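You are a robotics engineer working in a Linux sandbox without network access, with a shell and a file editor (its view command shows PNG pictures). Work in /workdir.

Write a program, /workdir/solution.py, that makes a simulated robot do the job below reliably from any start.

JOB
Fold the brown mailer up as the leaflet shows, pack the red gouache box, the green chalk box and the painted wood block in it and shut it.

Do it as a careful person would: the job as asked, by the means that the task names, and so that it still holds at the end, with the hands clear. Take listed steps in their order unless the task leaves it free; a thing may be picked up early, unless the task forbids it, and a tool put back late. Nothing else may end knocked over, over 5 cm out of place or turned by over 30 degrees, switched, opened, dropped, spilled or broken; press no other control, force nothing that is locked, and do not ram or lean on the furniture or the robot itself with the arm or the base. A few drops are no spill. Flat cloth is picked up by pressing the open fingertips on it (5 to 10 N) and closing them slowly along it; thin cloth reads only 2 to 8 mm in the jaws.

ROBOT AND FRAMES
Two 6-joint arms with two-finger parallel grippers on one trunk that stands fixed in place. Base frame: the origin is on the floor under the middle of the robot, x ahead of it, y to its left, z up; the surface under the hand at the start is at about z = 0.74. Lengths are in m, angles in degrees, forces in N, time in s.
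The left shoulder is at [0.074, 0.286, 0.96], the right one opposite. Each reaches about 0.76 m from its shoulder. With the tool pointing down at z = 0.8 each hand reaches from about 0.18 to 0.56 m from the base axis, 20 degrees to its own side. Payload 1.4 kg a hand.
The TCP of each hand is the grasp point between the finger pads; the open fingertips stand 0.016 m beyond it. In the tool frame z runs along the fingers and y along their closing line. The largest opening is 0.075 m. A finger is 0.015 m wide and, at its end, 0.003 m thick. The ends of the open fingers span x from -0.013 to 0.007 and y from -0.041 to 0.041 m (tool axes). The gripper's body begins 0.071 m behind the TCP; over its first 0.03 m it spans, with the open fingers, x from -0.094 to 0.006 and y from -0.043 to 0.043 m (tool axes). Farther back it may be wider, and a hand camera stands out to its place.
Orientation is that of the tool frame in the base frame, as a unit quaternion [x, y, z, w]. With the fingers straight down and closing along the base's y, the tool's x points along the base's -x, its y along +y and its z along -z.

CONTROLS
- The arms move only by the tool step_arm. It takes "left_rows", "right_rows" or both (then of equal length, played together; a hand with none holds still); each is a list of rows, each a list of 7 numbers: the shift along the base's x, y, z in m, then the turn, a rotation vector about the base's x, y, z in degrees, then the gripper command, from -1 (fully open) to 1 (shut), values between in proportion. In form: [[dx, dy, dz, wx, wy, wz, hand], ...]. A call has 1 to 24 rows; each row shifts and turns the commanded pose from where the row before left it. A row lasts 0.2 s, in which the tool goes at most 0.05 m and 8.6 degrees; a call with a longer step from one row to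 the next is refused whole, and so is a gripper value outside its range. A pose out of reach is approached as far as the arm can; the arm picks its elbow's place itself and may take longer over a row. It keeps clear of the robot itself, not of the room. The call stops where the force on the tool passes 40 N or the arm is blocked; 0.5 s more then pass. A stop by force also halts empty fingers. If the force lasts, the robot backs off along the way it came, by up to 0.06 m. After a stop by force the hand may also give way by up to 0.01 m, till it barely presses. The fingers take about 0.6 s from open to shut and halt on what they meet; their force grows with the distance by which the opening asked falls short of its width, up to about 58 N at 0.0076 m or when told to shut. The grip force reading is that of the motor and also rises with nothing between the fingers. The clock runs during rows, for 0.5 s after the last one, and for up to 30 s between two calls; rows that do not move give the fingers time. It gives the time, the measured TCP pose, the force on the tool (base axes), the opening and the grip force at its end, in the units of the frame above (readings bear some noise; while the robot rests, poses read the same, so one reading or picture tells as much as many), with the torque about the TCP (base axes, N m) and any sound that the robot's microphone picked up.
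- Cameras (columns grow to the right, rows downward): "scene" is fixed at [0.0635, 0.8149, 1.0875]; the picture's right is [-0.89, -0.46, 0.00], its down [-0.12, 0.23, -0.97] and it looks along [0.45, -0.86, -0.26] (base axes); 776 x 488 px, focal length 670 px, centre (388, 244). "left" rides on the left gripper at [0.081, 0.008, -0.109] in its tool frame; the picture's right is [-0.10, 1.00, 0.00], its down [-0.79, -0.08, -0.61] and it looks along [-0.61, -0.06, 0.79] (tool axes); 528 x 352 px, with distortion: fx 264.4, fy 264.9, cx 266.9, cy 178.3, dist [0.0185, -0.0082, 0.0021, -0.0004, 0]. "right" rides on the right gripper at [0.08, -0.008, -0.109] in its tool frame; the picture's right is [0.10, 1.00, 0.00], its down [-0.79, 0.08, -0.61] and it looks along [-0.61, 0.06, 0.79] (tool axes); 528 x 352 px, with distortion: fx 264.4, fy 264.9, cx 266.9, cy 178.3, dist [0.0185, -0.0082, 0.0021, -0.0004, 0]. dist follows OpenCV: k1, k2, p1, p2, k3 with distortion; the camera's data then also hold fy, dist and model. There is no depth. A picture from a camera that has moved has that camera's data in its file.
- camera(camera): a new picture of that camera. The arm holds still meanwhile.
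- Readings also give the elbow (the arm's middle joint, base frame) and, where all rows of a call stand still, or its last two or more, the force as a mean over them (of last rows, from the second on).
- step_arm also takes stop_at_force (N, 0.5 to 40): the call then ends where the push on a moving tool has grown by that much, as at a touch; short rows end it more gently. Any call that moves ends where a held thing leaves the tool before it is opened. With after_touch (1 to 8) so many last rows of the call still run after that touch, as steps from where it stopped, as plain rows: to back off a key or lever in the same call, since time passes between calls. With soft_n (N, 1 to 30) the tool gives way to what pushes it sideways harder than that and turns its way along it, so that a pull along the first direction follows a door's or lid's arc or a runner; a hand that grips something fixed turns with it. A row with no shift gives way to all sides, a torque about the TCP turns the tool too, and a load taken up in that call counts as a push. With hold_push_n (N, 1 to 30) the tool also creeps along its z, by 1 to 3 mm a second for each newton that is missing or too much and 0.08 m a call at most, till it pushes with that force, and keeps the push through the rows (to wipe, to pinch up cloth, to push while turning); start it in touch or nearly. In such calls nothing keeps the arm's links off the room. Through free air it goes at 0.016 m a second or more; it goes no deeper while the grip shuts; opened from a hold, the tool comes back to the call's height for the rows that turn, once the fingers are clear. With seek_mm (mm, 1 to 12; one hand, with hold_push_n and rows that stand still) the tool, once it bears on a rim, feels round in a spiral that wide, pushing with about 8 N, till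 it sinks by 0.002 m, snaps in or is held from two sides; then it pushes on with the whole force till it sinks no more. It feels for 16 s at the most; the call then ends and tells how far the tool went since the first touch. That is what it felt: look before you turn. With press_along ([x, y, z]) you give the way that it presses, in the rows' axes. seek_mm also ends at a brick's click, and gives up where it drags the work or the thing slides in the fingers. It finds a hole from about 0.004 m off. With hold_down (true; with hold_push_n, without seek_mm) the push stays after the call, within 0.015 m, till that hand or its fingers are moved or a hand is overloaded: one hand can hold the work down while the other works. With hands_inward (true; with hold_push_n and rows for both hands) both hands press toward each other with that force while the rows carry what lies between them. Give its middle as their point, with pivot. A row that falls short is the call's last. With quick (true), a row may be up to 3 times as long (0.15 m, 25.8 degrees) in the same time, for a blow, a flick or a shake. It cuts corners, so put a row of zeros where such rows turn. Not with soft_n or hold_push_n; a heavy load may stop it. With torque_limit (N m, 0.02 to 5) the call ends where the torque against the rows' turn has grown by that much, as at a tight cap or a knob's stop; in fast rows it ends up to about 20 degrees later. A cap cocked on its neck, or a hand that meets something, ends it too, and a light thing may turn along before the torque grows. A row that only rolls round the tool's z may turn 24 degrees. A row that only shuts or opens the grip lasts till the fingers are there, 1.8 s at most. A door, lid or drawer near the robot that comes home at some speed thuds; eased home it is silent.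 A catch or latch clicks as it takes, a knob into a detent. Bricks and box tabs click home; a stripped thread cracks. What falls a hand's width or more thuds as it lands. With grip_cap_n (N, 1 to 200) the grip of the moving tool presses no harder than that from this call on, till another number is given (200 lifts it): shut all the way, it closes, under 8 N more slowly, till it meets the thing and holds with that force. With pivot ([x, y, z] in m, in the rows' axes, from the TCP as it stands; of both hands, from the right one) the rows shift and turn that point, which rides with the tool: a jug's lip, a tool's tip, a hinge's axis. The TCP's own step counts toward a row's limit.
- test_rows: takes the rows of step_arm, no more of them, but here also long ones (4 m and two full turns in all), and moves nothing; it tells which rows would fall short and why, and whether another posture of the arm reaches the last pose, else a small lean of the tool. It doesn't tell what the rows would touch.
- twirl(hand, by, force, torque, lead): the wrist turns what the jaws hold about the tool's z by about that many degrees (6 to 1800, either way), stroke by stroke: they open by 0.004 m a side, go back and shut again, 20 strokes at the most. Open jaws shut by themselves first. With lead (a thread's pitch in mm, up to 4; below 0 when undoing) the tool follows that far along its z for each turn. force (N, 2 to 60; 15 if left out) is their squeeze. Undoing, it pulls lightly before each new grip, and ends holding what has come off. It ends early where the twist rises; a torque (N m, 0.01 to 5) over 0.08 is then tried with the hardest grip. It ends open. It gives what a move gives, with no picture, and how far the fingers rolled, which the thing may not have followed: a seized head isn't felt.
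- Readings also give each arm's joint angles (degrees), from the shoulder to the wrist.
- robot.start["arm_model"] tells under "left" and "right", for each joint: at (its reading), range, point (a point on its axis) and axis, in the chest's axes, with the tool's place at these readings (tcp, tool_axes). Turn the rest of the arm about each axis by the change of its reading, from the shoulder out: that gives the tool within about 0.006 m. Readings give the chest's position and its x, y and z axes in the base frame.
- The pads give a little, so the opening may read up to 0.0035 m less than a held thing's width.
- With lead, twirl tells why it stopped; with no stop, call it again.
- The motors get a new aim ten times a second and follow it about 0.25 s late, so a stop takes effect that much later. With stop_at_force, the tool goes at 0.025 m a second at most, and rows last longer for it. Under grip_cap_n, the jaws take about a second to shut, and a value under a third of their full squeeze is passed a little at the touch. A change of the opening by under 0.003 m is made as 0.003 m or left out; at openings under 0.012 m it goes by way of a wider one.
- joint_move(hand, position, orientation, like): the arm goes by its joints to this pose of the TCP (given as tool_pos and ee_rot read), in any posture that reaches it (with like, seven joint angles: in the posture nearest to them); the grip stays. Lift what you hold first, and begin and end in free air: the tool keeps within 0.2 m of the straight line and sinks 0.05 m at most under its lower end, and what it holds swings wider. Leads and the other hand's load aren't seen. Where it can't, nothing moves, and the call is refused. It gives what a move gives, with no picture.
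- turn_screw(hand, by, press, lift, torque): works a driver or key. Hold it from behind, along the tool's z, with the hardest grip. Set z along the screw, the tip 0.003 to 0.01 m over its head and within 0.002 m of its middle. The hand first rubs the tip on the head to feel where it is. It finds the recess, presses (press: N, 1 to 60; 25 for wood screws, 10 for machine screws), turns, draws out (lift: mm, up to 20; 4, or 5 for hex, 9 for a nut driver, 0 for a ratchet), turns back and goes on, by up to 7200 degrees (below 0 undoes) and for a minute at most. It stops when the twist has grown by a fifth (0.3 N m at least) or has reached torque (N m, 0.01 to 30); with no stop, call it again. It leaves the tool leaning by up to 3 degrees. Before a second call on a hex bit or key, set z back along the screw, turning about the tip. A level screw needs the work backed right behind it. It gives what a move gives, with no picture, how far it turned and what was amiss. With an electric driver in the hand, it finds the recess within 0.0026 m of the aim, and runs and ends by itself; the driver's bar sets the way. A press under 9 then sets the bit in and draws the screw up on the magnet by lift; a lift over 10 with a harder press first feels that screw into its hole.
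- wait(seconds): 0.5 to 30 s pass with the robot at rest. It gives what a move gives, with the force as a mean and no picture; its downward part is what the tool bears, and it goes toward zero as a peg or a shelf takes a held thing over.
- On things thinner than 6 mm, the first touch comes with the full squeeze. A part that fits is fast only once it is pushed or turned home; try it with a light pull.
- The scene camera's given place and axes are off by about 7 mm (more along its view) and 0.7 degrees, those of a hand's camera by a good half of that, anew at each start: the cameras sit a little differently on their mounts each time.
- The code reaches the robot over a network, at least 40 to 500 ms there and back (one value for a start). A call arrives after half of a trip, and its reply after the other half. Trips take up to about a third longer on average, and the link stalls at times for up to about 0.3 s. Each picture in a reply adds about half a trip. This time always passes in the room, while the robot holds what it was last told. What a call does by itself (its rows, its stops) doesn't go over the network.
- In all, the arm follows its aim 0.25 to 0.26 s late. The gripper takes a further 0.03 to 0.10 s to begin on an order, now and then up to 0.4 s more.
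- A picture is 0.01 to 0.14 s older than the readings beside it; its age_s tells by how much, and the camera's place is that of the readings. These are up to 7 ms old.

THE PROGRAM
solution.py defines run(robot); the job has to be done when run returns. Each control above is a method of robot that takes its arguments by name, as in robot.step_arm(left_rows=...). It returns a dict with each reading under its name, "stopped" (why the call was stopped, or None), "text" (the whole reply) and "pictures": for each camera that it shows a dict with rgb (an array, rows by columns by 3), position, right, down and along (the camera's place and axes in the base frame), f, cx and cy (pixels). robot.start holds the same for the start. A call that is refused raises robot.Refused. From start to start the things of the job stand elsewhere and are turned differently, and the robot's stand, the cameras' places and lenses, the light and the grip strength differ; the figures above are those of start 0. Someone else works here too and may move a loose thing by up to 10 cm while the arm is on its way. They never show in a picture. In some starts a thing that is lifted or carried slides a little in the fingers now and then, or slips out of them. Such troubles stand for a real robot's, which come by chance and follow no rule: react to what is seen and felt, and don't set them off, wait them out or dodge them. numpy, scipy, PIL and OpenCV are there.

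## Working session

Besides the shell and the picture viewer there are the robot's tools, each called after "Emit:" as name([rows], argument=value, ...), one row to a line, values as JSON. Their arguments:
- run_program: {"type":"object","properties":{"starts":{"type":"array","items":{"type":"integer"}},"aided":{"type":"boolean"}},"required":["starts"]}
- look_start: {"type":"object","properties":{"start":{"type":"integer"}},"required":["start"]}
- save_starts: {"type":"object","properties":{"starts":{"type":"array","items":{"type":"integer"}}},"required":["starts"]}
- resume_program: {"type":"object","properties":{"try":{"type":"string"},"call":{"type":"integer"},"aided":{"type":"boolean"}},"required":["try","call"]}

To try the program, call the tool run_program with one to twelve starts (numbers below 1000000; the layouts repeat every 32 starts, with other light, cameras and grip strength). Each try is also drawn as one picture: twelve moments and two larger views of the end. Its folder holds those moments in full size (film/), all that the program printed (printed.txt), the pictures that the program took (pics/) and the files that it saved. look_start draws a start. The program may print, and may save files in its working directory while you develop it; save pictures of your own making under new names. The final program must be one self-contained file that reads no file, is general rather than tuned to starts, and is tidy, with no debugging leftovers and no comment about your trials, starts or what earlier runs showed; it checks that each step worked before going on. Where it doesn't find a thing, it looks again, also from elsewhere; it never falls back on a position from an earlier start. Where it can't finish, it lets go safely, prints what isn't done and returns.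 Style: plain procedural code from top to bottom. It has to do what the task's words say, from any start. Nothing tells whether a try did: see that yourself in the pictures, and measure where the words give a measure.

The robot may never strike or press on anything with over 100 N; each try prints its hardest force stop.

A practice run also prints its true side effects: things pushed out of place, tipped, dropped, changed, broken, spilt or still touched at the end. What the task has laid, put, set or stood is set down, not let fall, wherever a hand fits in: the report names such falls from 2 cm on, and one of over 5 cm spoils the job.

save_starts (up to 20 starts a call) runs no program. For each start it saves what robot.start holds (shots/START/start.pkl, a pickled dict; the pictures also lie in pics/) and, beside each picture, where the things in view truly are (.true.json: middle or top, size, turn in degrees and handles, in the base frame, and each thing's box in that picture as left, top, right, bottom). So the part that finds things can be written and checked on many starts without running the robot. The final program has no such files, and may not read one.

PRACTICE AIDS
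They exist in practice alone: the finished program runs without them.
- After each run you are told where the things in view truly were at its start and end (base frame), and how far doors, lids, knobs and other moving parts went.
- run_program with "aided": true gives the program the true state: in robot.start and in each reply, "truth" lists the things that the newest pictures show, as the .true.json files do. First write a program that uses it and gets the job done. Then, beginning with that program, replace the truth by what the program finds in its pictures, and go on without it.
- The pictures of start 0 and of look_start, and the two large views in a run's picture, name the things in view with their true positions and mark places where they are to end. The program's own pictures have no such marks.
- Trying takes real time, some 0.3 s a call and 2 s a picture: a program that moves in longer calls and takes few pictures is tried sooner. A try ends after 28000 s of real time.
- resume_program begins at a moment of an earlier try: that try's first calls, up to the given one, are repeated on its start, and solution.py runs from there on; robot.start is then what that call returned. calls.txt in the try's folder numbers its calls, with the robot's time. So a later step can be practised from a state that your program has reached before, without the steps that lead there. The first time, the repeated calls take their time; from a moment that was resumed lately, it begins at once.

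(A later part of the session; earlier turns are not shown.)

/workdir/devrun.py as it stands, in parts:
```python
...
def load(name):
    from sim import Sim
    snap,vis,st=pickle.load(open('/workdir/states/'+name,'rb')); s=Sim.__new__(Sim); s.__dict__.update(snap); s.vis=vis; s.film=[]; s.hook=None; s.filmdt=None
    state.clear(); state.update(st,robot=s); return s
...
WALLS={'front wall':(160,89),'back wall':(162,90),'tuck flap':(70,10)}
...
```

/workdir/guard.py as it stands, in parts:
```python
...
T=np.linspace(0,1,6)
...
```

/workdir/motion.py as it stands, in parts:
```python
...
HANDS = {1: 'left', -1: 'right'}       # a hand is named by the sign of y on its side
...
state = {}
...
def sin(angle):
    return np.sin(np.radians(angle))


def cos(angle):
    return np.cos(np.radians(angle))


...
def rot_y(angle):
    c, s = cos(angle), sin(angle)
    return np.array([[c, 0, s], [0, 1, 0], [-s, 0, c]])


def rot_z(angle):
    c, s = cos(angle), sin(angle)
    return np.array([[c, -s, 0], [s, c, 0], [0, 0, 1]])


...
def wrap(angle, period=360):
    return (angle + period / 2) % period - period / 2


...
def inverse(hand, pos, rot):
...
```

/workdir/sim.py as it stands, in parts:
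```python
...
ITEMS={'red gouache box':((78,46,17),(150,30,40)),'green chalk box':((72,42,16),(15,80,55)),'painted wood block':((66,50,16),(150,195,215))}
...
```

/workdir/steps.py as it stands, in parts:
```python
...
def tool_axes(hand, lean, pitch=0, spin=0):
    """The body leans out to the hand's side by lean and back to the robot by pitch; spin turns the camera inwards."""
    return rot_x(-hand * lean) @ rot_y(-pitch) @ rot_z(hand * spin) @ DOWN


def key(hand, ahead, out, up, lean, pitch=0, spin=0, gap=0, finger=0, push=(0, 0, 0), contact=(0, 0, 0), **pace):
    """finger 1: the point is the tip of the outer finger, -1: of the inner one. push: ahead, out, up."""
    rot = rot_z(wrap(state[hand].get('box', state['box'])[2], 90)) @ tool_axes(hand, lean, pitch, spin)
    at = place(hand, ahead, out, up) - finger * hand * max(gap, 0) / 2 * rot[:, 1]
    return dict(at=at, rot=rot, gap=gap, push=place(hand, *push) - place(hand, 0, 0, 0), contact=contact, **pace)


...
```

```bash
cd /workdir; cat devrun.py; cat solution.py; cat sim.py
```

```text
"""dev wrapper for the real simulator (and the stand-in)"""
import os,time,pickle,traceback,numpy as np
np.set_printoptions(precision=1,suppress=True,linewidth=200)
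import steps
from steps import *
SH={'front wall':'F','back wall':'B','lid':'Lid','tuck flap':'T','left ':'l','right ':'r','front ear':'fe','back ear':'be','outer wall':'O','wall top':'t','inner wall':'I','lid wing':'W'}
def short(n):
    n=n[13:]
    for a,b in SH.items():
        if n==a or (a not in('lid',) and a in n): n=n.replace(a,b)
    return n
def truth(): return state['reply'].get('truth') or []
def true_of(name):
    for t in truth():
        if t['name']==name: return np.array([t['centre'][0]*1000,t['centre'][1]*1000,t['yaw']])
def box_truth(): return true_of('brown mailer')
def true_folds():
    o={}
    for t in truth():
        n=t['name'][13:]
        if 'now' in t and t['name'].startswith('brown mailer '):
            s=1 if n.startswith('right') else -1 if n.startswith('left') else 0; n=n.split(' ',1)[1] if s else n
            n={'front wall':'front','back wall':'back','tuck flap':'tuck','outer wall':'outer','wall top':'top','inner wall':'inner','lid wing':'wing'}.get(n,n); o[(n,s) if s else n]=t['now']
    return o
LAST={}; SHOW=[0]; EXACT=[]
def note(tag,hand=None):
    o='%3d %3.0f %-6s'%(state['robot'].ncalls,state['reply']['time'],tag); Rb=rot_z(wrap(state['box'][2],90)) if 'box' in state else np.eye(3); I=lambda v:'('+','.join('%d'%round(x) for x in v)+')'
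    for h in ([hand] if hand in(1,-1) else list(HANDS) if hand==2 else []):
        p,R=read_tip(h); a=state[h]['aim']; m=np.array([1,h,1])
        o+=' %s e%s w%.0f F%s g%.0f'%(HANDS[h][0],I((p-a['at'])@Rb*m),np.linalg.norm(turn_vector(R@a['rot'].T)),I(reading(h,'contact_force')@Rb*m),read_gap(h))
    for t in truth():
        if 'now' in t and abs(t['now']-LAST.get(t['name'],0))>1.5: o+=' %s=%d'%(short(t['name']),round(t['now'])); LAST[t['name']]=t['now']
    if EXACT and hand in(1,-1): T=true_folds(); o+=' |'+' '.join('%.1f'%T[n,-hand] if (n,-hand) in T else '-' for n in('outer','top','inner'))+'|'
    b=box_truth()
    if b is not None and 'box' in state:
        d=b-state['box']; d[2]=wrap(d[2])
        if np.abs(d-LAST.get('box',0)).max()>1: o+=' box'+I(d); LAST['box']=d
    for t in truth():
        if t['name']=='brown mailer' and t.get('tilt'): o+=' tilt%d'%t['tilt']
    if state.get('margin',99)<6: o+=' margin%d'%state['margin']
    state['margin']=99; r=state['robot']
    o+=' '.join(getattr(r,'heard',[])); r.heard=[]
    if type(r).__name__=='Sim':
        if getattr(r,'clear',999)<45: o+=' CLEAR%d'%r.clear
        r.clear=999; t=r.touch; r.touch={}; g={}
        for (a,b),f in t.items():
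            if f>.3 and (hand not in(1,-1) or a.startswith(HANDS[hand]) or 'finger' not in a or b not in('base',)):
                k=a[0]+a.split()[-1].replace('finger','f').split('.')[0]+'|'+(short(' '*13+b) if 'finger' not in b else b); g[k]=max(g.get(k,0),f)
        o+='  {'+' '.join('%s %.0f'%x for x in g.items() if x[1]>SHOW[0])+'}'
        o+=' <'+' '.join('%s|%s %.0f'%(short(' '*13+a),short(' '*13+b),f) for (a,b),f in getattr(r,'cards',{}).items() if f>max(1,SHOW[0]))+'>'; r.cards={(0,0):0}
    print(o,flush=True)
import motion
steps.note=motion.note=note
class Proxy:
    def __init__(s,r,n): s.r=r; s.ncalls=n; s.heard=[]; s.Refused=r.Refused; s.start=r.start
    def call(s,name,**kw):
        o=getattr(s.r,name)(**kw); s.ncalls+=1
        s.heard+=[' ['+l[:70]+']' for l in o['text'].split('\n') if any(w in l.lower() for w in('sound','hear','microphone','click','thud','snap'))]; return o
    def step_arm(s,**k): return s.call('step_arm',**k)
    def camera(s,**k): return s.call('camera',**k)
    def wait(s,**k): return s.call('wait',**k)
    def joint_move(s,**k): return s.call('joint_move',**k)
def begin(robot,resume=None):
    state.clear(); LAST.clear()
    if resume:
        n,st=pickle.load(open('/workdir/runs/%s/%s.pkl'%resume,'rb')); state.update(st,robot=Proxy(robot,n))
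        for h in HANDS: state[h]['aim'].setdefault('contact',np.zeros(3)); state[h]['command']=(*state[h]['command'][:2],state[h]['aim']['gap'])
        if 'truth' in robot.start: state['reply']['truth']=robot.start['truth']
    else:
        state.update(robot=robot if type(robot).__name__=='Sim' else Proxy(robot,0),reply=robot.start)
        for h in HANDS:
            if robot.start['pictures']: start_arm(h)
            else: state[h]=dict(offsets=np.zeros(6),shift=np.zeros(3)); start_from_readings(h)
def mark(name):
    pickle.dump((state['robot'].ncalls,{k:v for k,v in state.items() if k!='robot'}),open(name+'.pkl','wb')); print('MARK',name,'call',state['robot'].ncalls,'real %.0f'%(time.time()-T0[0]))
T0=[0]
def guarded(robot,f,resume=None):
    T0[0]=time.time(); begin(robot,resume)
    try: f()
    except Exception: print(traceback.format_exc()[-900:]); mark('failed')
    finally: print('\n'*3000)
def snap(hand=None):
    return state['robot'].camera(camera=HANDS.get(hand,'scene'))
# stand-in
def local(s,exact=True):
    begin(s)
    if exact:
        for h in HANDS: state[h]['offsets']=s.off[HANDS[h]].copy(); start_from_readings(h)
        state['box']=box_truth()
def save(name):
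    s=state['robot']; pickle.dump((s.snapshot(),s.vis,{k:v for k,v in state.items() if k!='robot'}),open('/workdir/states/'+name,'wb'))
def load(name):
    from sim import Sim
    snap,vis,st=pickle.load(open('/workdir/states/'+name,'rb')); s=Sim.__new__(Sim); s.__dict__.update(snap); s.vis=vis; s.film=[]; s.hook=None; s.filmdt=None
    state.clear(); state.update(st,robot=s); return s
FAR=[(.33,-.45,0),(.5,-.45,0),(.45,.52,0)]
def look(loose,name=None,**kw):
    pics=look_at_box(loose,**kw); T=true_folds(); note('look')
    print('      agree',state['agree'],' '.join('%s %.0f/%s'%(k if isinstance(k,str) else k[0]+'%+d'%k[1],state['folds'][k],'%.0f'%T[k] if k in T else '?') for k in loose))
    if name: pickle.dump((pics,T,box_truth(),{k:v for k,v in state.items() if k not in('robot','dev')}),open(name+'.pics','wb'))
def known():
    state['folds'].update(true_folds())
def preset(folds,box=(.4,0,-90),**kw):
    """stand-in with creases already set: name -> (largest angle, angle now)"""
    from sim import Sim
    import mujoco
    s=Sim(15,mailer=box,items=kw.pop('items',FAR),render=kw.pop('render',False),**kw)
    for h in HANDS: pass
    local(s); move_both({h:[key(h,-40,230,150,20,20)] for h in HANDS})
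    for n,(mx,now) in folds.items():
        for c in [c for c in s.cr if c==n or c.split(' ',1)[-1]==n]:
            i=s.cr.index(c); s.amax[i]=np.radians(mx); s.d.qpos[s.ca[i]]=np.radians(now); s.rest[i]=max(np.radians(now*.84),.57*np.radians(mx)-.15); s.anchor[i]=np.radians(now)+.02
    mujoco.mj_forward(s.m,s.d); pause(.5); state['box']=box_truth(); state['folds']=true_folds(); note('preset'); return s
WALLS={'front wall':(160,89),'back wall':(162,90),'tuck flap':(70,10)}
EARS=dict(WALLS,**{'front ear':(160,85),'back ear':(145,82)})
def full(tag='full',cams=(None,1,-1)):
    T={}
    for c in cams:
        for t in snap(c).get('truth') or []: T[t['name']]=t
    state['reply']['truth']=list(T.values()); LAST.clear(); note(tag)
import sys; sys.path.insert(0,'/workdir')
from devrun import *
def tell():
    T=true_folds(); print('     ',' '.join('%s=%.0f'%(k if isinstance(k,str) else k[0][:3]+'%+d'%k[1],v) for k,v in T.items() if 'wing' not in k),'tips up',[round(read_tip(h)[0][2]-TABLE) for h in HANDS]); return T
def need(ok,what):
    if not ok: raise Trouble(what)
def side(h):
    lift_side(h); scoop_side(h); need(LAST.get('brown mailer %s outer wall'%HANDS[h],90)>60,'scoop'); tip_side(h)
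    if h>0: draw_ears_down(-h)
    roll_side(h); EXACT.append(1); ok=press_crest(h); EXACT.clear()
    leave_side(h); need(ok,'no latch')
def go():
    move(1,aside(1)); move(-1,aside(-1))
    move(-1,*hold_astride(-1)); side(1); mark('first')
    leave_side(-1); grip_side(1); side(-1); leave_side(1); full(); tell(); mark('sides')
def run(robot): guarded(robot,go,('034_start15','ears'))
"""Home-made stand-in for the robot and the mailer, for designing motions."""
import numpy as np, mujoco, cv2, json, pickle, copy
from scipy.spatial import ConvexHull
from scipy.spatial.transform import Rotation as Rot
import guard
from dev import fk, ik, jac, Rz, R0
H=('left','right'); DT=0.001
def mirror(P): return [(-u,v) for u,v in P[::-1]]
def rect(u0,u1,v0,v1): return [(u0,v0),(u1,v0),(u1,v1),(u0,v1)]
# name: parent, pivot(u,v), axis, outline, hinge length
PAN={'base':(None,(0,0),None,rect(-90.7,90.7,-56.5,56.5),0),
 'front wall':('base',(0,-56.5),(-1,0,0),rect(-87.4,87.4,-125,-56.5),175),
 'back wall':('base',(0,56.5),(1,0,0),rect(-87.4,87.4,56.5,125.7),175),
 'lid':('back wall',(0,125.7),(1,0,0),rect(-79.7,79.7,125.7,235.3),160),
 'tuck flap':('lid',(0,235.3),(1,0,0),[(-76,235.3),(76,235.3),(76,282),(71,294),(59,299),(-59,299),(-71,294),(-76,282)],152)}
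for sd,s in(('right',1),('left',-1)):
    f=(lambda P:P) if s>0 else mirror; ax=(0,-s,0)
    ear=[(89.4,60),(139,60),(141.5,62),(141.5,107),(118,121.5),(89.4,122.5)]
    PAN[sd+' back ear']=('back wall',(87.4*s,91.7),ax,f(ear),63)
    PAN[sd+' front ear']=('front wall',(87.4*s,-91.7),ax,f([(u,-v) for u,v in ear[::-1]]),63)
    PAN[sd+' outer wall']=('base',(90.7*s,0),ax,f(rect(90.7,159.8,-57.5,57.5)),113)
    PAN[sd+' wall top']=(sd+' outer wall',(159.8*s,0),ax,f(rect(159.8,166.7,-52,52)),104)
    PAN[sd+' inner wall']=(sd+' wall top',(166.7*s,0),ax,f([(166.7,-52),(233,-51),(233,51),(166.7,52)]),104)
    PAN[sd+' lid wing']=('lid',(79.7*s,179),ax,f([(79.7,128),(100,131),(120,143),(135,160),(143,176),(143,208),(79.7,231)]),103)
ITEMS={'red gouache box':((78,46,17),(150,30,40)),'green chalk box':((72,42,16),(15,80,55)),'painted wood block':((66,50,16),(150,195,215))}
def fpiece(levels,s):
    return np.array([(x,s*y,z) for z,x0,y0,y1 in levels for x in(x0,6) for y in(y0,y1)])/1000
FING=[[(16,-5,0,2.2),(0,-24,0,4.8),(-10,-34,0,6.5)],[(-10,-34,0,6.5),(-20,-44,.3,10),(-34,-64,1,17)],[(-34,-64,1,17),(-46,-97,2,22),(-55,-97,2,24)],[(-55,-50,2,24),(-70,-50,2,24)]]
def box(c,h): return np.array([(c[0]+a*h[0],c[1]+b*h[1],c[2]+d*h[2]) for a in(-1,1) for b in(-1,1) for d in(-1,1)],float)
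def cyl(a,b,r,n=8):
    a=np.array(a,float);b=np.array(b,float);d=(b-a)/np.linalg.norm(b-a);e=np.cross(d,[.3,.5,.8]);e/=np.linalg.norm(e);f=np.cross(d,e)
    return np.array([p+r*(e*np.cos(t)+f*np.sin(t)) for p in(a,b) for t in np.arange(n)*2*np.pi/n])
def faces(V):
    h=ConvexHull(V); out={}
    for eq,s in zip(h.equations,h.simplices): out.setdefault(tuple(np.round(eq,4)),set()).update(s)
    F=[]
    for eq,ix in out.items():
        n=np.array(eq[:3]); P=V[list(ix)]; c=P.mean(0); e=P[0]-c; f=np.cross(n,e); F.append((n,P[np.argsort(np.arctan2((P-c)@f,(P-c)@e))]))
    return F
S=lambda x:' '.join('%.6g'%v for v in np.ravel(x))
CAMS={'left':([.081,.008,-.109],[[-.0995,.995,0],[-.7885,-.0789,-.6099],[-.6069,-.0607,.7925]]),'right':([.08,-.008,-.109],[[.0995,.995,0],[-.7885,.0789,-.6099],[-.6069,.0607,.7925]])}
class Refused(Exception): pass
class Sim:
    Refused=Refused
    def __init__(s,start=15,mailer=None,err=0,seed=0,mu=1.0,kc=.48,keep=0.6,edge=None,items=None,aided=True,render=True,fric=1.0):
        rng=s.rng=np.random.default_rng(seed); st=pickle.load(open(f'/workdir/shots/{start}/start.pkl','rb')); T={}
        for c in('scene','left','right'):
            for t in json.load(open(f'/workdir/shots/{start}/pics/000_{c}.true.json'))['things']: T[t['name']]=t
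        mx,my,yaw=mailer or (*T['brown mailer']['centre'][:2],T['brown mailer']['yaw'])
        for n,(x,y,w) in zip(ITEMS,items or []): T[n]=dict(centre=[x,y],yaw=w)
        s.edge=edge or EDGE.get(start,mx-0.19); s.keep=keep; s.kc=kc; s.aided=aided; s.render=render; s.vis=[]; A=[]
        def geom(body,V,col,fr=0.5,mass=None,ct=1,ca=1,pr=0,name=''):
            n=len(A); A.append(f'<mesh name="m{n}" vertex="{S(V)}"/>'); s.vis.append((body,faces(np.array(V)),col,np.array(V)))
            return f'<geom name="{name}#{n}" type="mesh" mesh="m{n}" friction="{fr} .005 .0001" priority="{pr}" contype="{ct}" conaffinity="{ca}" mass="{mass or 0}"/>'
        W=f'<geom name="table" type="box" pos="{s.edge+.5} 0 .69" size=".5 .9 .05" friction=".6 .005 .0001" priority="1"/>'; s.vis.append(('world',faces(box((s.edge+.5,0,.72),(.5,.9,.02))),(133,149,138),None))
        W+=geom('world',box((.045,0,.8615),(.105,.5,.0315)),(55,55,60),name='platform')
        lx=s.edge+.5; W+=geom('world',np.array([(lx+a,y,z) for y in(-.2,.2) for a,z in((0,.74),(.004,.74),(.17,1.02),(.174,1.02))]),(235,235,228),name='leaflet')
        I=lambda m,p=(0,0,0),i=1e-3:f'<inertial pos="{S(p)}" mass="{m}" diaginertia="{i} {i} {i}"/>'
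        s.fr={}
        for h in H:
            g=1 if h=='right' else -1; ct=2 if g>0 else 4; kw=dict(ct=ct,ca=7-ct)
            fl=np.radians([.3,1.45,1.0,1.7,1.5,1.8])*[80,80,80,10,10,10]*fric*(1+err*rng.uniform(-.2,.2,6)); s.fr[h]=fl
            J=lambda j,ax:f'<joint name="{h}{j}" axis="{S(ax)}" armature="{.032 if j<3 else .003}" damping="{5 if j<3 else 1.2}" frictionloss="{fl[j]}" solreffriction=".004 1" solimpfriction=".99 .999 .001" stiffness="{80 if j<3 else 10}" ref="{90 if j in(2,4) else 0}"/>'
            B=lambda n,p:f'<body name="{h}{n}" pos="{S(p)}" gravcomp="1">'
            W+=B(0,(.06,-.3*g,.96))+J(0,(0,0,g))+I(.3)+geom(h+'0',cyl((0,0,-.065),(0,0,.03),.04),(50,50,52),ct=0,ca=0)
            W+=B(1,(.02,0,0))+J(1,(0,1,0))+I(1.47,(0,0,.13),.01)+geom(h+'1',cyl((0,0,0),(0,0,.28),.035),(215,215,215),name=h+' upper',ct=0,ca=0)
            W+=B(2,(0,0,.264))+J(2,(0,1,0))+I(.98,(.12,0,.05),.006)+geom(h+'2',cyl((0,0,.05),(.245,0,.06),.032),(215,215,215),name=h+' fore',**kw)
            W+=B(3,(.245,0,.06))+J(3,(0,1,0))+I(.47,(.05,0,.04))+geom(h+'3',cyl((0,-.035,0),(0,.035,0),.032),(50,50,52),name=h+' wrist',**kw)+geom(h+'3',cyl((.074,0,.03),(.074,0,.095),.031),(50,50,52),name=h+' motor',**kw)
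            W+=B(4,(.074,0,0))+J(4,(0,0,-g))+I(.4,(.01,0,0))+geom(h+'4',cyl((-.025,0,0),(.04,0,0),.029),(50,50,52),name=h+' wrist',**kw)
            W+=B(5,(0,0,0))+J(5,(g,0,0))+I(.55,(.07,0,0))
            t=h+'tool'; W+=f'<body name="{t}" pos=".1663 0 -.044" xyaxes="0 0 -1 0 1 0" gravcomp="1">'
            W+=geom(t,box((-.044,0,-.078),(.05,.043,.007)),(50,50,52),name=h+' body',**kw)+geom(t,cyl((-.044,0,-.085),(-.044,0,-.128),.029),(50,50,52),name=h+' body',**kw)+geom(t,box((-.083,0,-.097),(.01,.012,.013)),(50,50,52),name=h+' body',**kw)
            n0=len(s.vis); W+=geom(t,cyl((-.02,0,-.122),(.08,-.008*g,-.122),.005,4),(50,50,52),name=h+' stalk',**kw)+geom(t,box((.089,-.008*g,-.12),(.014,.014,.014)),(50,50,52),name=h+' camera',**kw)
            s.__dict__.setdefault('own',{})[h]=(n0,n0+1)
            for k in(1,-1):
                W+=f'<body name="{h}f{k}" gravcomp="1"><joint name="{h}f{k}" type="slide" axis="0 {k} 0" armature=".3" damping="150"/>'+I(.07,(-.03,0,-.04),1e-4)+''.join(geom(f'{h}f{k}',fpiece(L,k),(45,45,48),fr=mu,pr=1,name=f'{h} finger{k}.{i}',**kw) for i,L in enumerate(FING))+'</body>'
            W+='</body>'*7
        def panel(n):
            par,pv,ax,P,L=PAN[n]; P=np.array(P,float); V=np.array([(*(p-pv),z) for p in P for z in(-1.5,1.5)])/1000; m=ConvexHull(P).volume*.6e-6
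            if par: o=f'<body name="{n}" gravcomp=".8" pos="{S((np.array(pv)-PAN[par][1])/1000)} 0"><joint name="{n}" axis="{S(ax)}" stiffness="{kc*L/1000}" damping="{L*2e-5}" armature="4e-5" frictionloss=".01" solreffriction=".004 1" solimpfriction=".9999 .9999 .001" range="{-2 if n=='lid' else -140} 178"/>'
            else: o=f'<body name="base" pos="{mx} {my} .7415" euler="0 0 {yaw}"><freejoint/>'
            return o+geom(n,V,(195,160,118),fr=.5,mass=m,name=n)+''.join(panel(c) for c in PAN if PAN[c][0]==n)+'</body>'
        W+=panel('base')
        for n,(sz,col) in ITEMS.items():
            t=T[n]; W+=f'<body name="{n}" pos="{S(t["centre"][:2])} {.74+sz[2]/2000}" euler="0 0 {t["yaw"]}"><freejoint/>'+geom(n,box((0,0,0),np.array(sz)/2000),col,mass=.05,name=n)+'</body>'
        X=''.join(f'<exclude body1="{a}" body2="{b}"/>' for sd in H for a,b in[(sd+' outer wall',sd+' inner wall'),('back wall',sd+' lid wing'),(sd+' back ear',sd+' lid wing'),(sd+' back ear','lid'),(sd+' back ear',sd+' front ear')])
        E=''.join(f'<joint joint1="{h}f1" joint2="{h}f-1" solref=".003 1" solimp=".99 .999 .001"/>' for h in H)
        s.m=m=mujoco.MjModel.from_xml_string(f'<mujoco><option timestep="{DT}" integrator="implicitfast" cone="elliptic" impratio="20" noslip_iterations="2"><flag multiccd="enable"/></option><default><geom solref=".003 1" solimp=".97 .995 .0005"/></default><asset>{"".join(A)}</asset><worldbody>{W}</worldbody><contact>{X}</contact><equality>{E}</equality></mujoco>')
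        s.d=d=mujoco.MjData(m); s.qa={h:[m.joint(f'{h}{j}').qposadr[0] for j in range(6)] for h in H}
        s.fa={h:[(m.joint(f'{h}f{k}').qposadr[0],m.joint(f'{h}f{k}').dofadr[0]) for k in(1,-1)] for h in H}
        s.cr=[n for n in PAN if n!='base']; s.ca=np.array([m.joint(n).qposadr[0] for n in s.cr]); s.cd=np.array([m.joint(n).dofadr[0] for n in s.cr]); s.cj=np.array([m.joint(n).id for n in s.cr])
        s.off={}; s.mount={}; s.cmd={}; s.g={}; s.gs={}; s.qc={}
        for h in H:
            s.cmd[h]=(np.array(st[h+'_tool_pos']),Rot.from_quat(st[h+'_ee_rot']).as_matrix()); q=ik(h,*s.cmd[h])[0]; s.qc[h]=q
            o=rng.normal(0,2.3,6)*[.6,.5,.7,1.2,1,1.2]; J=jac(h,ik(h,np.array([.36,.1 if h=='left' else -.1,.78]),np.diag([-1.,1,-1]))[0])[:3,:3]; Jf=jac(h,ik(h,np.array([.36,.1 if h=='left' else -.1,.78]),np.diag([-1.,1,-1]))[0])[:3]
            o[:3]-=np.degrees(np.linalg.solve(J,Jf@np.radians(o)-rng.normal(0,.003,3))); s.off[h]=o*err
            s.mount[h]=(err*rng.normal(0,.0023,3),Rot.from_rotvec(err*rng.normal(0,.25,3),degrees=True).as_matrix())
            d.qpos[s.qa[h]]=m.qpos_spring[s.qa[h]]=np.radians(q+s.off[h]); s.g[h]=-1; s.gs[h]=.075
            for a,_ in s.fa[h]: d.qpos[a]=.0375
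        s.scene={k:v for k,v in st['pictures']['scene'].items() if k!='rgb'}; s.mount['scene']=(err*rng.normal(0,.004,3),Rot.from_rotvec(err*rng.normal(0,.4,3),degrees=True).as_matrix())
        s.lock={h:False for h in H}; s.sounds=[]; s.t=0; s.queue=[]; s.film=[]; s.filmdt=None; s.touch={}; s.peak=0; s.cap={h:58 for h in H}; s.F={h:np.zeros(3) for h in H}; s.ncalls=0; s.amin=np.zeros(len(s.cr)); s.amax=np.zeros(len(s.cr)); s.hook=None
        s.gname=[m.geom(i).name.split('#')[0] for i in range(m.ngeom)]
        mujoco.mj_forward(m,d); s.run(.1); s.t=0; s.start=s.reply(); s.start['pictures']={c:s.picture(c) for c in('scene',)+H} if render else {}
    def ang(s): return dict(zip(s.cr,np.degrees(s.d.qpos[s.ca])))
    def run(s,T,target=None):
        m,d=s.m,s.d; n=int(round(T/.005)); q0=dict(s.qc); f6=np.zeros(6)
        for i in range(n):
            if target: s.qc={h:q0[h]+(target[h]-q0[h])*(i+1)/n for h in H}
            s.queue.append((dict(s.qc),dict(s.g))); qc,g=s.queue[0] if len(s.queue)<30 else s.queue.pop(0)
            for h in H:
                m.qpos_spring[s.qa[h]]=np.radians(qc[h]+s.off[h]); want=.0375*(1-g[h]) if g[h]<1 else -.008
                s.gs[h]+=np.clip(want-s.gs[h],-.000625,.000625); gap=sum(d.qpos[a] for a,_ in s.fa[h])
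                f=np.clip(7600*(s.gs[h]-gap),-s.cap[h],58)+(20000*-gap if gap<0 else 0)
                for _,a in s.fa[h]: d.qfrc_applied[a]=f
            th=d.qpos[s.ca]; r=getattr(s,'rest',0*th); s.amin=np.minimum(s.amin,th); s.amax=np.maximum(s.amax,th); y=np.radians(13); mx=np.maximum(s.amax,-s.amin)
            sg=np.sign(th); A=np.abs(th); r=r*sg; slow=np.maximum(0,s.keep/.6*.57*A-.12); fast=np.maximum(0,s.keep/.6*.49*A-.11)
            r=np.where((slow>r)&(A>y),r+(slow-r)*.005/3.5,r); r=np.where(A>y,np.maximum(r,fast),r)*sg
            back=np.radians(31); r=np.where(r>0,np.minimum(r,np.maximum(th+back,0)),np.maximum(r,np.minimum(th-back,0))); m.qpos_spring[s.ca]=r
            M=s.kc*np.array([PAN[c][4]*(1.35 if 'top' in c else 1) for c in s.cr])/1000
            k=.84*M*np.interp(mx,[.5,1.2],[1.12,1])/np.maximum(.28,.531*mx+.147); s.rest=r; kf=.16*M/.02
            s.anchor=np.clip(getattr(s,'anchor',th),th-.02,th+.02); m.jnt_stiffness[s.cj]=k+kf; m.qpos_spring[s.ca]=(k*r+kf*s.anchor)/(k+kf); m.dof_frictionloss[s.cd]=0
            for h in H:
                i0,i1,i2=[s.cr.index(h+x) for x in(' outer wall',' wall top',' inner wall')]; a=th[[i0,i1,i2]]
                tip=-69.1*np.cos(a[0])-6.9*np.cos(a[0]+a[1])-67*np.cos(a.sum()); z=69.1*np.sin(a[0])+6.9*np.sin(a[0]+a[1])+67*np.sin(a.sum())
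                if not s.lock[h] and a.sum()>4.3 and tip<10.5 and z<5 and a[1]>1.25:
                    s.lock[h]=True; s.sounds.append('click')
                if s.lock[h]: m.qpos_spring[s.ca[[i0,i1,i2]]]=np.pi/2; m.jnt_stiffness[s.cj[[i0,i1,i2]]]=3; m.dof_damping[s.cd[[i0,i1,i2]]]=.02
            mujoco.mj_step(m,d,5); s.t+=.005
            if i%4==0:
                F={h:np.zeros(3) for h in H}
                for k in range(d.ncon):
                    c=d.contact[k]; a,b=s.gname[c.geom1],s.gname[c.geom2]
                    ra,rb=[x.split()[-1].startswith(('finger','body','camera','stalk','wrist','motor','fore')) for x in(a,b)]
                    if getattr(s,'cards',0) and not(ra or rb) and 'table' not in(a,b):
                        mujoco.mj_contactForce(m,d,k,f6); s.cards[a,b]=max(s.cards.get((a,b),0),f6[0])
                    if ra or rb or 'leaflet' in(a,b) or 'platform' in(a,b):
                        mujoco.mj_contactForce(m,d,k,f6); f=c.frame.reshape(3,3).T@f6[:3]
                        if ra: F[a.split()[0]]-=f
                        if rb: F[b.split()[0]]+=f
                        key=(a,b) if ra else (b,a); s.touch[key]=max(s.touch.get(key,0),f6[0])
                s.F=F; s.peak=max(s.peak,*[np.linalg.norm(f) for f in F.values()])
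            if s.filmdt and s.t>=len(s.film)*s.filmdt+s.film0: s.film.append((s.t,d.xpos.copy(),d.xmat.copy(),s.ang()))
    def record(s,dt): s.film=[]; s.filmdt=dt; s.film0=s.t
    def q(s,h): return np.degrees(s.d.qpos[s.qa[h]])-s.off[h]
    def gap(s,h): return max(0,sum(s.d.qpos[a] for a,_ in s.fa[h]))
    def truth(s):
        out=[]
        for n,b in[('brown mailer','base')]+[(n,n) for n in ITEMS]:
            b=s.d.body(b); R=b.xmat.reshape(3,3); out.append(dict(name=n,centre=b.xpos.tolist(),yaw=round(float(np.degrees(np.arctan2(R[1,0],R[0,0]))),1),tilt=round(float(np.degrees(np.arccos(min(1,R[2,2]))))),size=list(np.array(ITEMS.get(n,[(181,113,3)])[0])/1000)))
        return out+[dict(name='brown mailer '+n,now=round(float(a),1)) for n,a in s.ang().items()]
    def reply(s,stopped=None,note=''):
        r=dict(stopped=stopped,time=round(s.t,1),pictures={},text='time: %.1f'%s.t+note+(''.join('\nsound: '+x for x in s.sounds))); s.sounds=[]
        for h in H:
            q=s.q(h); p,R=fk(h,q); r.update({h+'_tool_pos':np.round(p,4).tolist(),h+'_ee_rot':np.round(Rot.from_matrix(R).as_quat(),3).tolist(),h+'_contact_force':np.round(s.F[h],1).tolist(),h+'_finger_gap':round(s.gap(h),4),h+'_gripper_force':round(max(0,-s.d.qfrc_applied[s.fa[h][0][1]]),1),h+'_joint angles':np.round(np.insert(q,2,0),1).tolist()})
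        if s.aided: r['truth']=s.truth()
        s.ncalls+=1
        if s.hook: s.hook(s)
        return r
    def step_arm(s,left_rows=None,right_rows=None,grip_cap_n=None,stop_at_force=None):
        rows={h:v for h,v in zip(H,(left_rows,right_rows)) if v}; n=len(next(iter(rows.values()))); assert 1<=n<=24 and all(len(v)==n for v in rows.values())
        for h,v in rows.items():
            if grip_cap_n: s.cap[h]=min(58,grip_cap_n)
            for x in v:
                if np.linalg.norm(x[:3])>.05 or np.linalg.norm(x[3:6])>8.6 or abs(x[6])>1: raise Refused('row too long')
        s.run(.1); note=''
        for i in range(n):
            tg=dict(s.qc)
            for h,v in rows.items():
                x=v[i]; c=(s.cmd[h][0]+x[:3],Rot.from_rotvec(x[3:6],degrees=True).as_matrix()@s.cmd[h][1]); q,mg=ik(h,*c)
                if mg<0: note+=f'\n{h} hand out of reach, approached as far as the arm can: row {i+1} {q}'; continue
                s.cmd[h]=c; tg[h]=q; s.g[h]=x[6]
            s.clear=min(getattr(s,'clear',999),guard.clearance(*[(1000*s.cmd[h][0],s.cmd[h][1]) for h in H]))
            s.run(.2,tg)
            if note: break
        s.run(.5); return s.reply(note=note)
    def wait(s,seconds): s.run(seconds); return s.reply()
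    def camera(s,camera):
        s.run(.1); r=dict(stopped=None,text='taken',pictures={camera:s.picture(camera) if s.render else None}); s.ncalls+=1
        if s.aided: r['truth']=s.truth()
        return r
    def picture(s,c):
        dp,dR=s.mount[c]
        if c=='scene':
            cam=dict(s.scene); A=dR@np.array([cam['right'],cam['down'],cam['along']]).T; p=cam['position']+dp; size=(776,488); skip=()
        else:
            pc,Ac=map(np.array,CAMS[c]); p,R=fk(c,s.q(c)); A=R@Ac.T
            cam=dict(position=p+R@pc,right=A[:,0],down=A[:,1],along=A[:,2],f=264.4,fy=264.4,cx=266.9,cy=178.3,dist=np.zeros(5),age_s=.03)
            p,R=fk(c,s.q(c)+s.off[c]); p=p+R@(pc+dp); A=R@dR@Ac.T; size=(528,352); skip=s.own[c]
        im=s.draw(p,A,cam['f']*2,(cam['cx']*2+.5,cam['cy']*2+.5),(size[0]*2,size[1]*2),skip=skip)
        im=cv2.GaussianBlur(cv2.resize(im,size,interpolation=cv2.INTER_AREA),(0,0),.6)+s.rng.normal(0,2.5,(size[1],size[0],3))
        cam['rgb']=np.clip(im,0,255).astype('u1'); return cam
    def draw(s,p,A,f,c,size,xs=None,skip=(),outline=False):
        xp,xm=xs or (s.d.xpos,s.d.xmat); im=np.full((size[1],size[0],3),(170,165,160),'f4'); Z=np.zeros((size[1],size[0]),'f4'); light=np.array([-.35,.45,.82])
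        X=((np.arange(size[0])-c[0])/f).astype('f4'); Y=((np.arange(size[1])-c[1])/f).astype('f4')
        for k,(b,F,col,_) in enumerate(s.vis):
            if k in skip: continue
            i=s.m.body(b).id; R=xm[i].reshape(3,3); Rc=A.T@R; t=A.T@(xp[i]-p)
            for n,P in F:
                Q=P@Rc.T+t; nc=Rc@n; dd=nc@Q[0]
                if dd>-1e-6 or Q[:,2].max()<.02: continue
                if Q[:,2].min()<.02:
                    L=[]
                    for a,e in zip(Q,np.roll(Q,-1,0)):
                        if a[2]>=.02: L.append(a)
                        if (a[2]>=.02)!=(e[2]>=.02): L.append(a+(e-a)*(.02-a[2])/(e[2]-a[2]))
                    Q=np.array(L)
                g=Q[:,:2]/Q[:,2:]*f+c; x0,y0=np.maximum(np.floor(g.min(0)).astype(int),0); x1,y1=np.minimum(np.ceil(g.max(0)).astype(int)+1,size)
                if x1<=x0 or y1<=y0: continue
                mk=np.zeros((y1-y0,x1-x0),'u1'); pts=np.round((g-(x0,y0))*16).astype('i4'); cv2.fillConvexPoly(mk,pts,1,shift=4)
                if outline: cv2.polylines(mk,[pts],True,2,shift=4)
                w=np.minimum((nc[0]*X[None,x0:x1]+nc[1]*Y[y0:y1,None]+nc[2])/dd,1/Q[:,2].min()); ok=(mk>0)&(w>Z[y0:y1,x0:x1]); Z[y0:y1,x0:x1][ok]=w[ok]
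                sh=.55+.2*(R@n)[2]+.3*max(0,(R@n)@light); sh*=.45 if b in PAN and abs(n[2])<.5 else 1
                cc=np.array(col)*sh*(2.2 if outline and col[0]<60 and b not in ITEMS else 1)
                if outline and b.startswith('left') and b not in PAN: cc=cc*(.8,.9,1.35)
                im[y0:y1,x0:x1][ok]=cc
                if outline: im[y0:y1,x0:x1][ok&(mk==2)]=cc*.6
        return im
    def view(s,az=200,el=30,dist=.6,at=None,size=(400,320),xs=None):
        at=(xs[0] if xs else s.d.xpos)[s.m.body('base').id]+[0,0,.06] if at is None else np.array(at); a,e=np.radians([az,el]); z=-np.array([np.cos(a)*np.cos(e),np.sin(a)*np.cos(e),np.sin(e)]); x=np.cross(z,[0,0,1]); x/=np.linalg.norm(x)
        return np.clip(s.draw(at-z*dist,np.c_[x,np.cross(z,x),z],size[0]*1.45,(size[0]/2,size[1]/2),size,xs,skip=(1,),outline=True),0,255).astype('u1')[...,::-1].copy()
    def sheet(s,name='v/f.png',n=12,cols=4,t0=None,t1=None,**kw):
        F=[f for f in s.film if (t0 is None or f[0]>=t0) and (t1 is None or f[0]<=t1)]; ims=[]
        for i in np.linspace(0,len(F)-1,n).round().astype(int):
            t,xp,xm,a=F[i]; im=s.view(xs=(xp,xm),**kw); cv2.putText(im,'%.1f'%t,(4,16),0,.55,(0,0,255),2); ims.append(im)
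        cv2.imwrite('/workdir/'+name,np.vstack([np.hstack(ims[i:i+cols]) for i in range(0,n,cols)]))
    def touched(s,least=.05):
        t=s.touch; s.touch={}; p=s.peak; s.peak=0; return 'peak %.0f '%p+'; '.join(f'{a}|{b} {f:.1f}' for (a,b),f in t.items() if f>least)
    def snapshot(s): return copy.deepcopy({k:v for k,v in s.__dict__.items() if k not in('vis','film','hook')})
    def restore(s,snap): s.__dict__.update(copy.deepcopy(snap))
EDGE={0:.28,1:.25,4:.16,6:.15,9:.29,11:.14,13:.2,17:.19,20:.245,22:.3,27:.25,29:.12,15:.235}
```

```bash
cd /workdir
python3 - <<'E'
import json
d=json.load(open('shots/15/pics/000_scene.true.json'))
for k,v in d.items():
    if k!='things': print(k,v)
for t in d['things']:
    if 'now' not in t: print(t)
print([t for t in d['things'] if 'now' in t][:2])
E
ls runs/049_start15 runs/049_start15/film; tail -5 runs/049_start15/calls.txt
```

```text
time_s 0.0
{'name': 'brown mailer', 'centre': [0.4, -0.052, 0.741], 'size': [0.181, 0.113, 0.003], 'yaw': -86.0, 'tilt': 0, 'foot_top_z': [0.74, 0.743], 'box': [384, 270, 480, 325]}
{'name': 'red gouache box', 'centre': [0.382, -0.353, 0.748], 'size': [0.078, 0.046, 0.017], 'yaw': -162.0, 'tilt': 0, 'foot_top_z': [0.74, 0.757], 'box': [461, 228, 505, 243]}
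{'name': 'brown mailer inside', 'top': [0.404, -0.051, 0.743], 'size': [0.137, 0.086], 'yaw': -86.0}
{'name': 'green chalk box', 'centre': [0.55, -0.374, 0.748], 'size': [0.072, 0.042, 0.016], 'yaw': -155.0, 'tilt': 0, 'foot_top_z': [0.74, 0.756], 'box': [385, 217, 422, 231]}
{'name': 'painted wood block', 'centre': [0.47, 0.342, 0.748], 'size': [0.066, 0.05, 0.016], 'yaw': 14.0, 'tilt': 0, 'foot_top_z': [0.74, 0.756], 'box': [224, 406, 304, 454]}
[{'name': 'brown mailer left front ear', 'centre': [0.303, 0.055, 0.741], 'handles': [[0.305, 0.074, 0.741]], 'moves': 'turns', 'axis': [1.0, 0.07, 0.0], 'pivot': [0.302, 0.029, 0.741], 'now': -0.0, 'shut_open': [90.0, 0.0], 'box': [461, 323, 514, 347]}, {'name': 'brown mailer left outer wall', 'centre': [0.391, 0.074, 0.741], 'moves': 'turns', 'axis': [1.0, 0.07, 0.0], 'pivot': [0.394, 0.039, 0.741], 'now': -0.0, 'shut_open': [90.0, 0.0], 'box': [368, 314, 464, 349]}]
runs/049_start15:
calls.txt
film
film.png
first.pkl
pics
printed.txt
sides.pkl
solution.py

runs/049_start15/film:
00_325s.png
01_343s.png
02_343s.png
03_361s.png
04_382s.png
05_405s.png
06_405s.png
07_430s.png
08_454s.png
09_469s.png
10_469s.png
11_470s.png
200 465.6 s step_arm
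201 469.0 s step_arm
202 469.1 s camera
203 469.3 s camera
204 469.4 s camera
```

```bash
cd /workdir; python3 - <<'E'
import json
d=json.load(open('shots/15/pics/000_scene.true.json'))
for t in d['things']:
    if 'now' in t: print(t['name'],t['shut_open'],t.get('handles'))
E
```

```text
brown mailer left front ear [90.0, 0.0] [[0.305, 0.074, 0.741]]
brown mailer left outer wall [90.0, 0.0] None
brown mailer left wall top [90.0, 0.0] None
brown mailer left inner wall [90.0, 0.0] [[0.384, 0.175, 0.741]]
brown mailer front wall [90.0, 0.0] None
brown mailer left back ear [90.0, 0.0] [[0.476, 0.086, 0.741]]
brown mailer right front ear [90.0, 0.0] [[0.323, -0.189, 0.741]]
brown mailer back wall [90.0, 0.0] None
brown mailer right outer wall [90.0, 0.0] None
brown mailer left lid wing [90.0, 0.0] [[0.582, 0.092, 0.741]]
brown mailer right wall top [90.0, 0.0] None
```

View /workdir/runs/049_start15/film/11_470s.png

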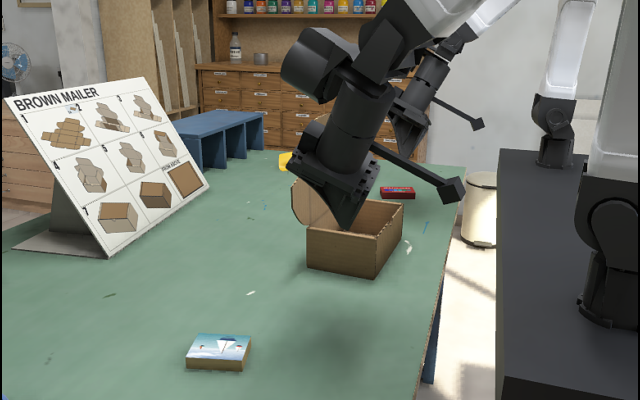

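```bash
cd /workdir
python3 - <<'E'
import re
s=open('steps.py').read()
s=s.replace('''def key(hand, ahead, out, up, lean, pitch=0, spin=0, gap=0, finger=0, push=(0, 0, 0), contact=(0, 0, 0), **pace):
    """finger 1: the point is the tip of the outer finger, -1: of the inner one. push: ahead, out, up."""
    rot = rot_z(wrap(state[hand].get('box', state['box'])[2], 90)) @ tool_axes(hand, lean, pitch, spin)''','''def key(hand, ahead, out, up, lean, pitch=0, spin=0, gap=0, finger=0, push=(0, 0, 0), contact=(0, 0, 0), tilt=0, **pace):
    """finger 1: the point is the tip of the outer finger, -1: of the inner one. push: ahead, out, up. tilt turns the tool as the lid turns in shutting."""
    rot = rot_z(wrap(state[hand].get('box', state['box'])[2], 90)) @ rot_y(-tilt) @ tool_axes(hand, lean, pitch, spin)''')
s=s.replace("AH = []\n\n","")
open('steps.py','w').write(s)
s=open('sim.py').read()
s=s.replace("col,mass=.05,name=n)","col,mass=.03,name=n)").replace('''s.items_''','''s.items_''')
s=s.replace("for n,(x,y,w) in zip(ITEMS,items or []): T[n]=dict(centre=[x,y],yaw=w)","for n,(x,y,w,*z) in zip(ITEMS,items or []): T[n]=dict(centre=[x,y],yaw=w,z=sum(z))")
s=s.replace("{.74+sz[2]/2000}","{.74+sz[2]/2000+t.get('z',0)}")
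s=s.replace("P=[(79.7,128)","P=[(79.7,128)").replace("f([(79.7,128),(100,131),(120,143),(135,160),(143,176),(143,208),(79.7,231)])","f([(79.7,128),(99.5,132.7),(109,138.3),(118.3,146.2),(130.4,159.3),(142,175.5),(142,208),(79.7,230)])")
s=s.replace("[(-76,235.3),(76,235.3),(76,282),(71,294),(59,299),(-59,299),(-71,294),(-76,282)]","[(-77,235.3),(77,235.3),(77,277),(74.5,288),(66,296),(55,299),(-55,299),(-66,296),(-74.5,288),(-77,277)]")
open('sim.py','w').write(s)
s=open('devrun.py').read()
s+='''TRAY=dict(WALLS,**{'front wall':(142,90),'back wall':(142,90),'front ear':(160,90),'back ear':(145,90),'outer wall':(92,90),'wall top':(90,90),'inner wall':(125,90)})
STACK=[(.405,0,0,.0032),(.405,0,0,.0204),(.405,0,0,.0366)]
'''
open('devrun.py','w').write(s)
E
cat > k2.py <<'E'
from devrun import *
state['box']=np.array([395,0,-90.])
for h in HANDS: state[h]={}
def q(h,*a,**k):
    K=key(h,*a,**k); q,m=inverse(h,K['at']-16*K['rot'][:,2],K['rot']); return '%s m%.0f'%(q.round(),m)
print('clamp')
for lean in(60,75,85):
  for p in (0,10):
    for sp in(-90,90): print(lean,p,sp,q(1,56,64,125,lean,p,sp))
print('tuck sweep')
for lean in(70,85):
  for p in(0,15):
    for a,t in((0,-60),(45,-35),(90,-10),(140,15)): print(lean,p,a,t,q(1,56-42*sin(a),50,180+42*cos(a),lean,p,-90,tilt=t))
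print('V')
for lean in(60,75,85):
  for p in(0,15):
    for l in(0,30,60,90): print(lean,p,l,q(1,56-85*sin(l)-18*cos(l),50,71+85*cos(l)-18*sin(l),lean,p,-90,tilt=l-30))
E
python3 k2.py
```

```text
clamp
60 0 -90 [ 14.  31. 103.  23.  33. -63.] m31
60 0 90 [  8.  41. 106.  20.  31. 106.] m12
60 10 -90 [ 16.  24. 117.   0.  39. -49.] m37
60 10 90 [  9.  34. 121.  -8.  36. 122.] m-4
75 0 -90 [ 10.  33. 111.   2.  18. -55.] m16
75 0 90 [  7.  47. 110.  -2.  17. 116.] m2
75 10 -90 [ 12.  29. 126. -29.  26. -35.] m24
75 10 90 [  8.  45. 126. -41.  23. 140.] m-22
85 0 -90 [  8.  38. 120. -37.  10. -30.] m8
85 0 90 [  7.  55. 116. -47.   9. 146.] m-28
85 10 -90 [ 10.  38. 130. -63.  20. -14.] m18
85 10 90 [  8.  57. 125. -77.  19. 165.] m-47
tuck sweep
70 0 0 -60 [ 11.  77.  14. 122.  12. -62.] m-34
70 0 45 -35 [ 13.  38.  79.  60.  16. -51.] m14
70 0 90 -10 [ 14.  22. 109.  21.  22. -50.] m20
70 0 140 15 [ 16.  20. 126. -11.  28. -57.] m26
70 15 0 -60 [ 12.  45.  63.  66.  23. -24.] m21
70 15 45 -35 [ 15.  22. 101.  26.  29. -23.] m27
70 15 90 -10 [ 17.  11. 128. -10.  36. -28.] m34
70 15 140 15 [ 19.  18. 142. -48.  41. -38.] m33
85 0 0 -60 [  9.  37. 103. -22.   6.  33.] m4
85 0 45 -35 [ 10.  28. 116. -24.   9.   7.] m7
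85 0 90 -10 [ 11.  25. 127. -37.  12. -15.] m10
85 0 140 15 [ 12.  31. 132. -52.  14. -35.] m12
85 15 0 -60 [11. 29. 99. 11. 21. 12.] m19
85 15 45 -35 [ 12.  17. 123. -19.  25.   5.] m23
85 15 90 -10 [ 14.  18. 139. -53.  29.  -5.] m27
85 15 140 15 [ 15.  35. 143. -86.  30. -17.] m2
V
60 0 0 [ 15.  46.  71.  66.  26. -60.] m22
60 0 30 [ 19.  19. 119.  13.  35. -56.] m33
60 0 60 [ 25.  15. 150. -39.  47. -60.] m25
60 0 90 [  30.   53.  159. -104.   58.  -73.] m-16
60 15 0 [ 17.  30.  96.  32.  36. -37.] m34
60 15 30 [ 23.  10. 136. -15.  48. -39.] m39
60 15 60 [ 30.  26. 161. -77.  61. -48.] m11
60 15 90 [  35.   75.  152. -136.   68.  -65.] m-48
75 0 0 [ 12.  39.  94.  31.  14. -42.] m12
75 0 30 [ 14.  23. 128. -14.  21. -45.] m19
75 0 60 [ 18.  28. 150. -60.  28. -56.] m25
75 0 90 [  20.   59.  152. -108.   34.  -72.] m-20
75 15 0 [ 14.  25. 114.  -2.  28. -17.] m26
75 15 30 [ 18.  18. 144. -47.  36. -25.] m31
75 15 60 [  22.   44.  158. -105.   43.  -38.] m-17
75 15 90 [  24.   81.  144. -142.   45.  -55.] m-54
85 0 0 [ 10.  36. 116. -32.   9.   1.] m7
85 0 30 [ 12.  31. 135. -54.  13. -22.] m11
85 0 60 [ 15.  41. 148. -84.  18. -44.] m4
85 0 90 [  16.   64.  145. -112.   20.  -67.] m-24
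85 15 0 [ 12.  27. 126. -35.  26.   3.] m24
85 15 30 [ 15.  30. 147. -78.  31.  -9.] m10
85 15 60 [  18.   58.  151. -125.   34.  -25.] m-37
85 15 90 [  19.   85.  134. -149.   32.  -42.] m-61
```

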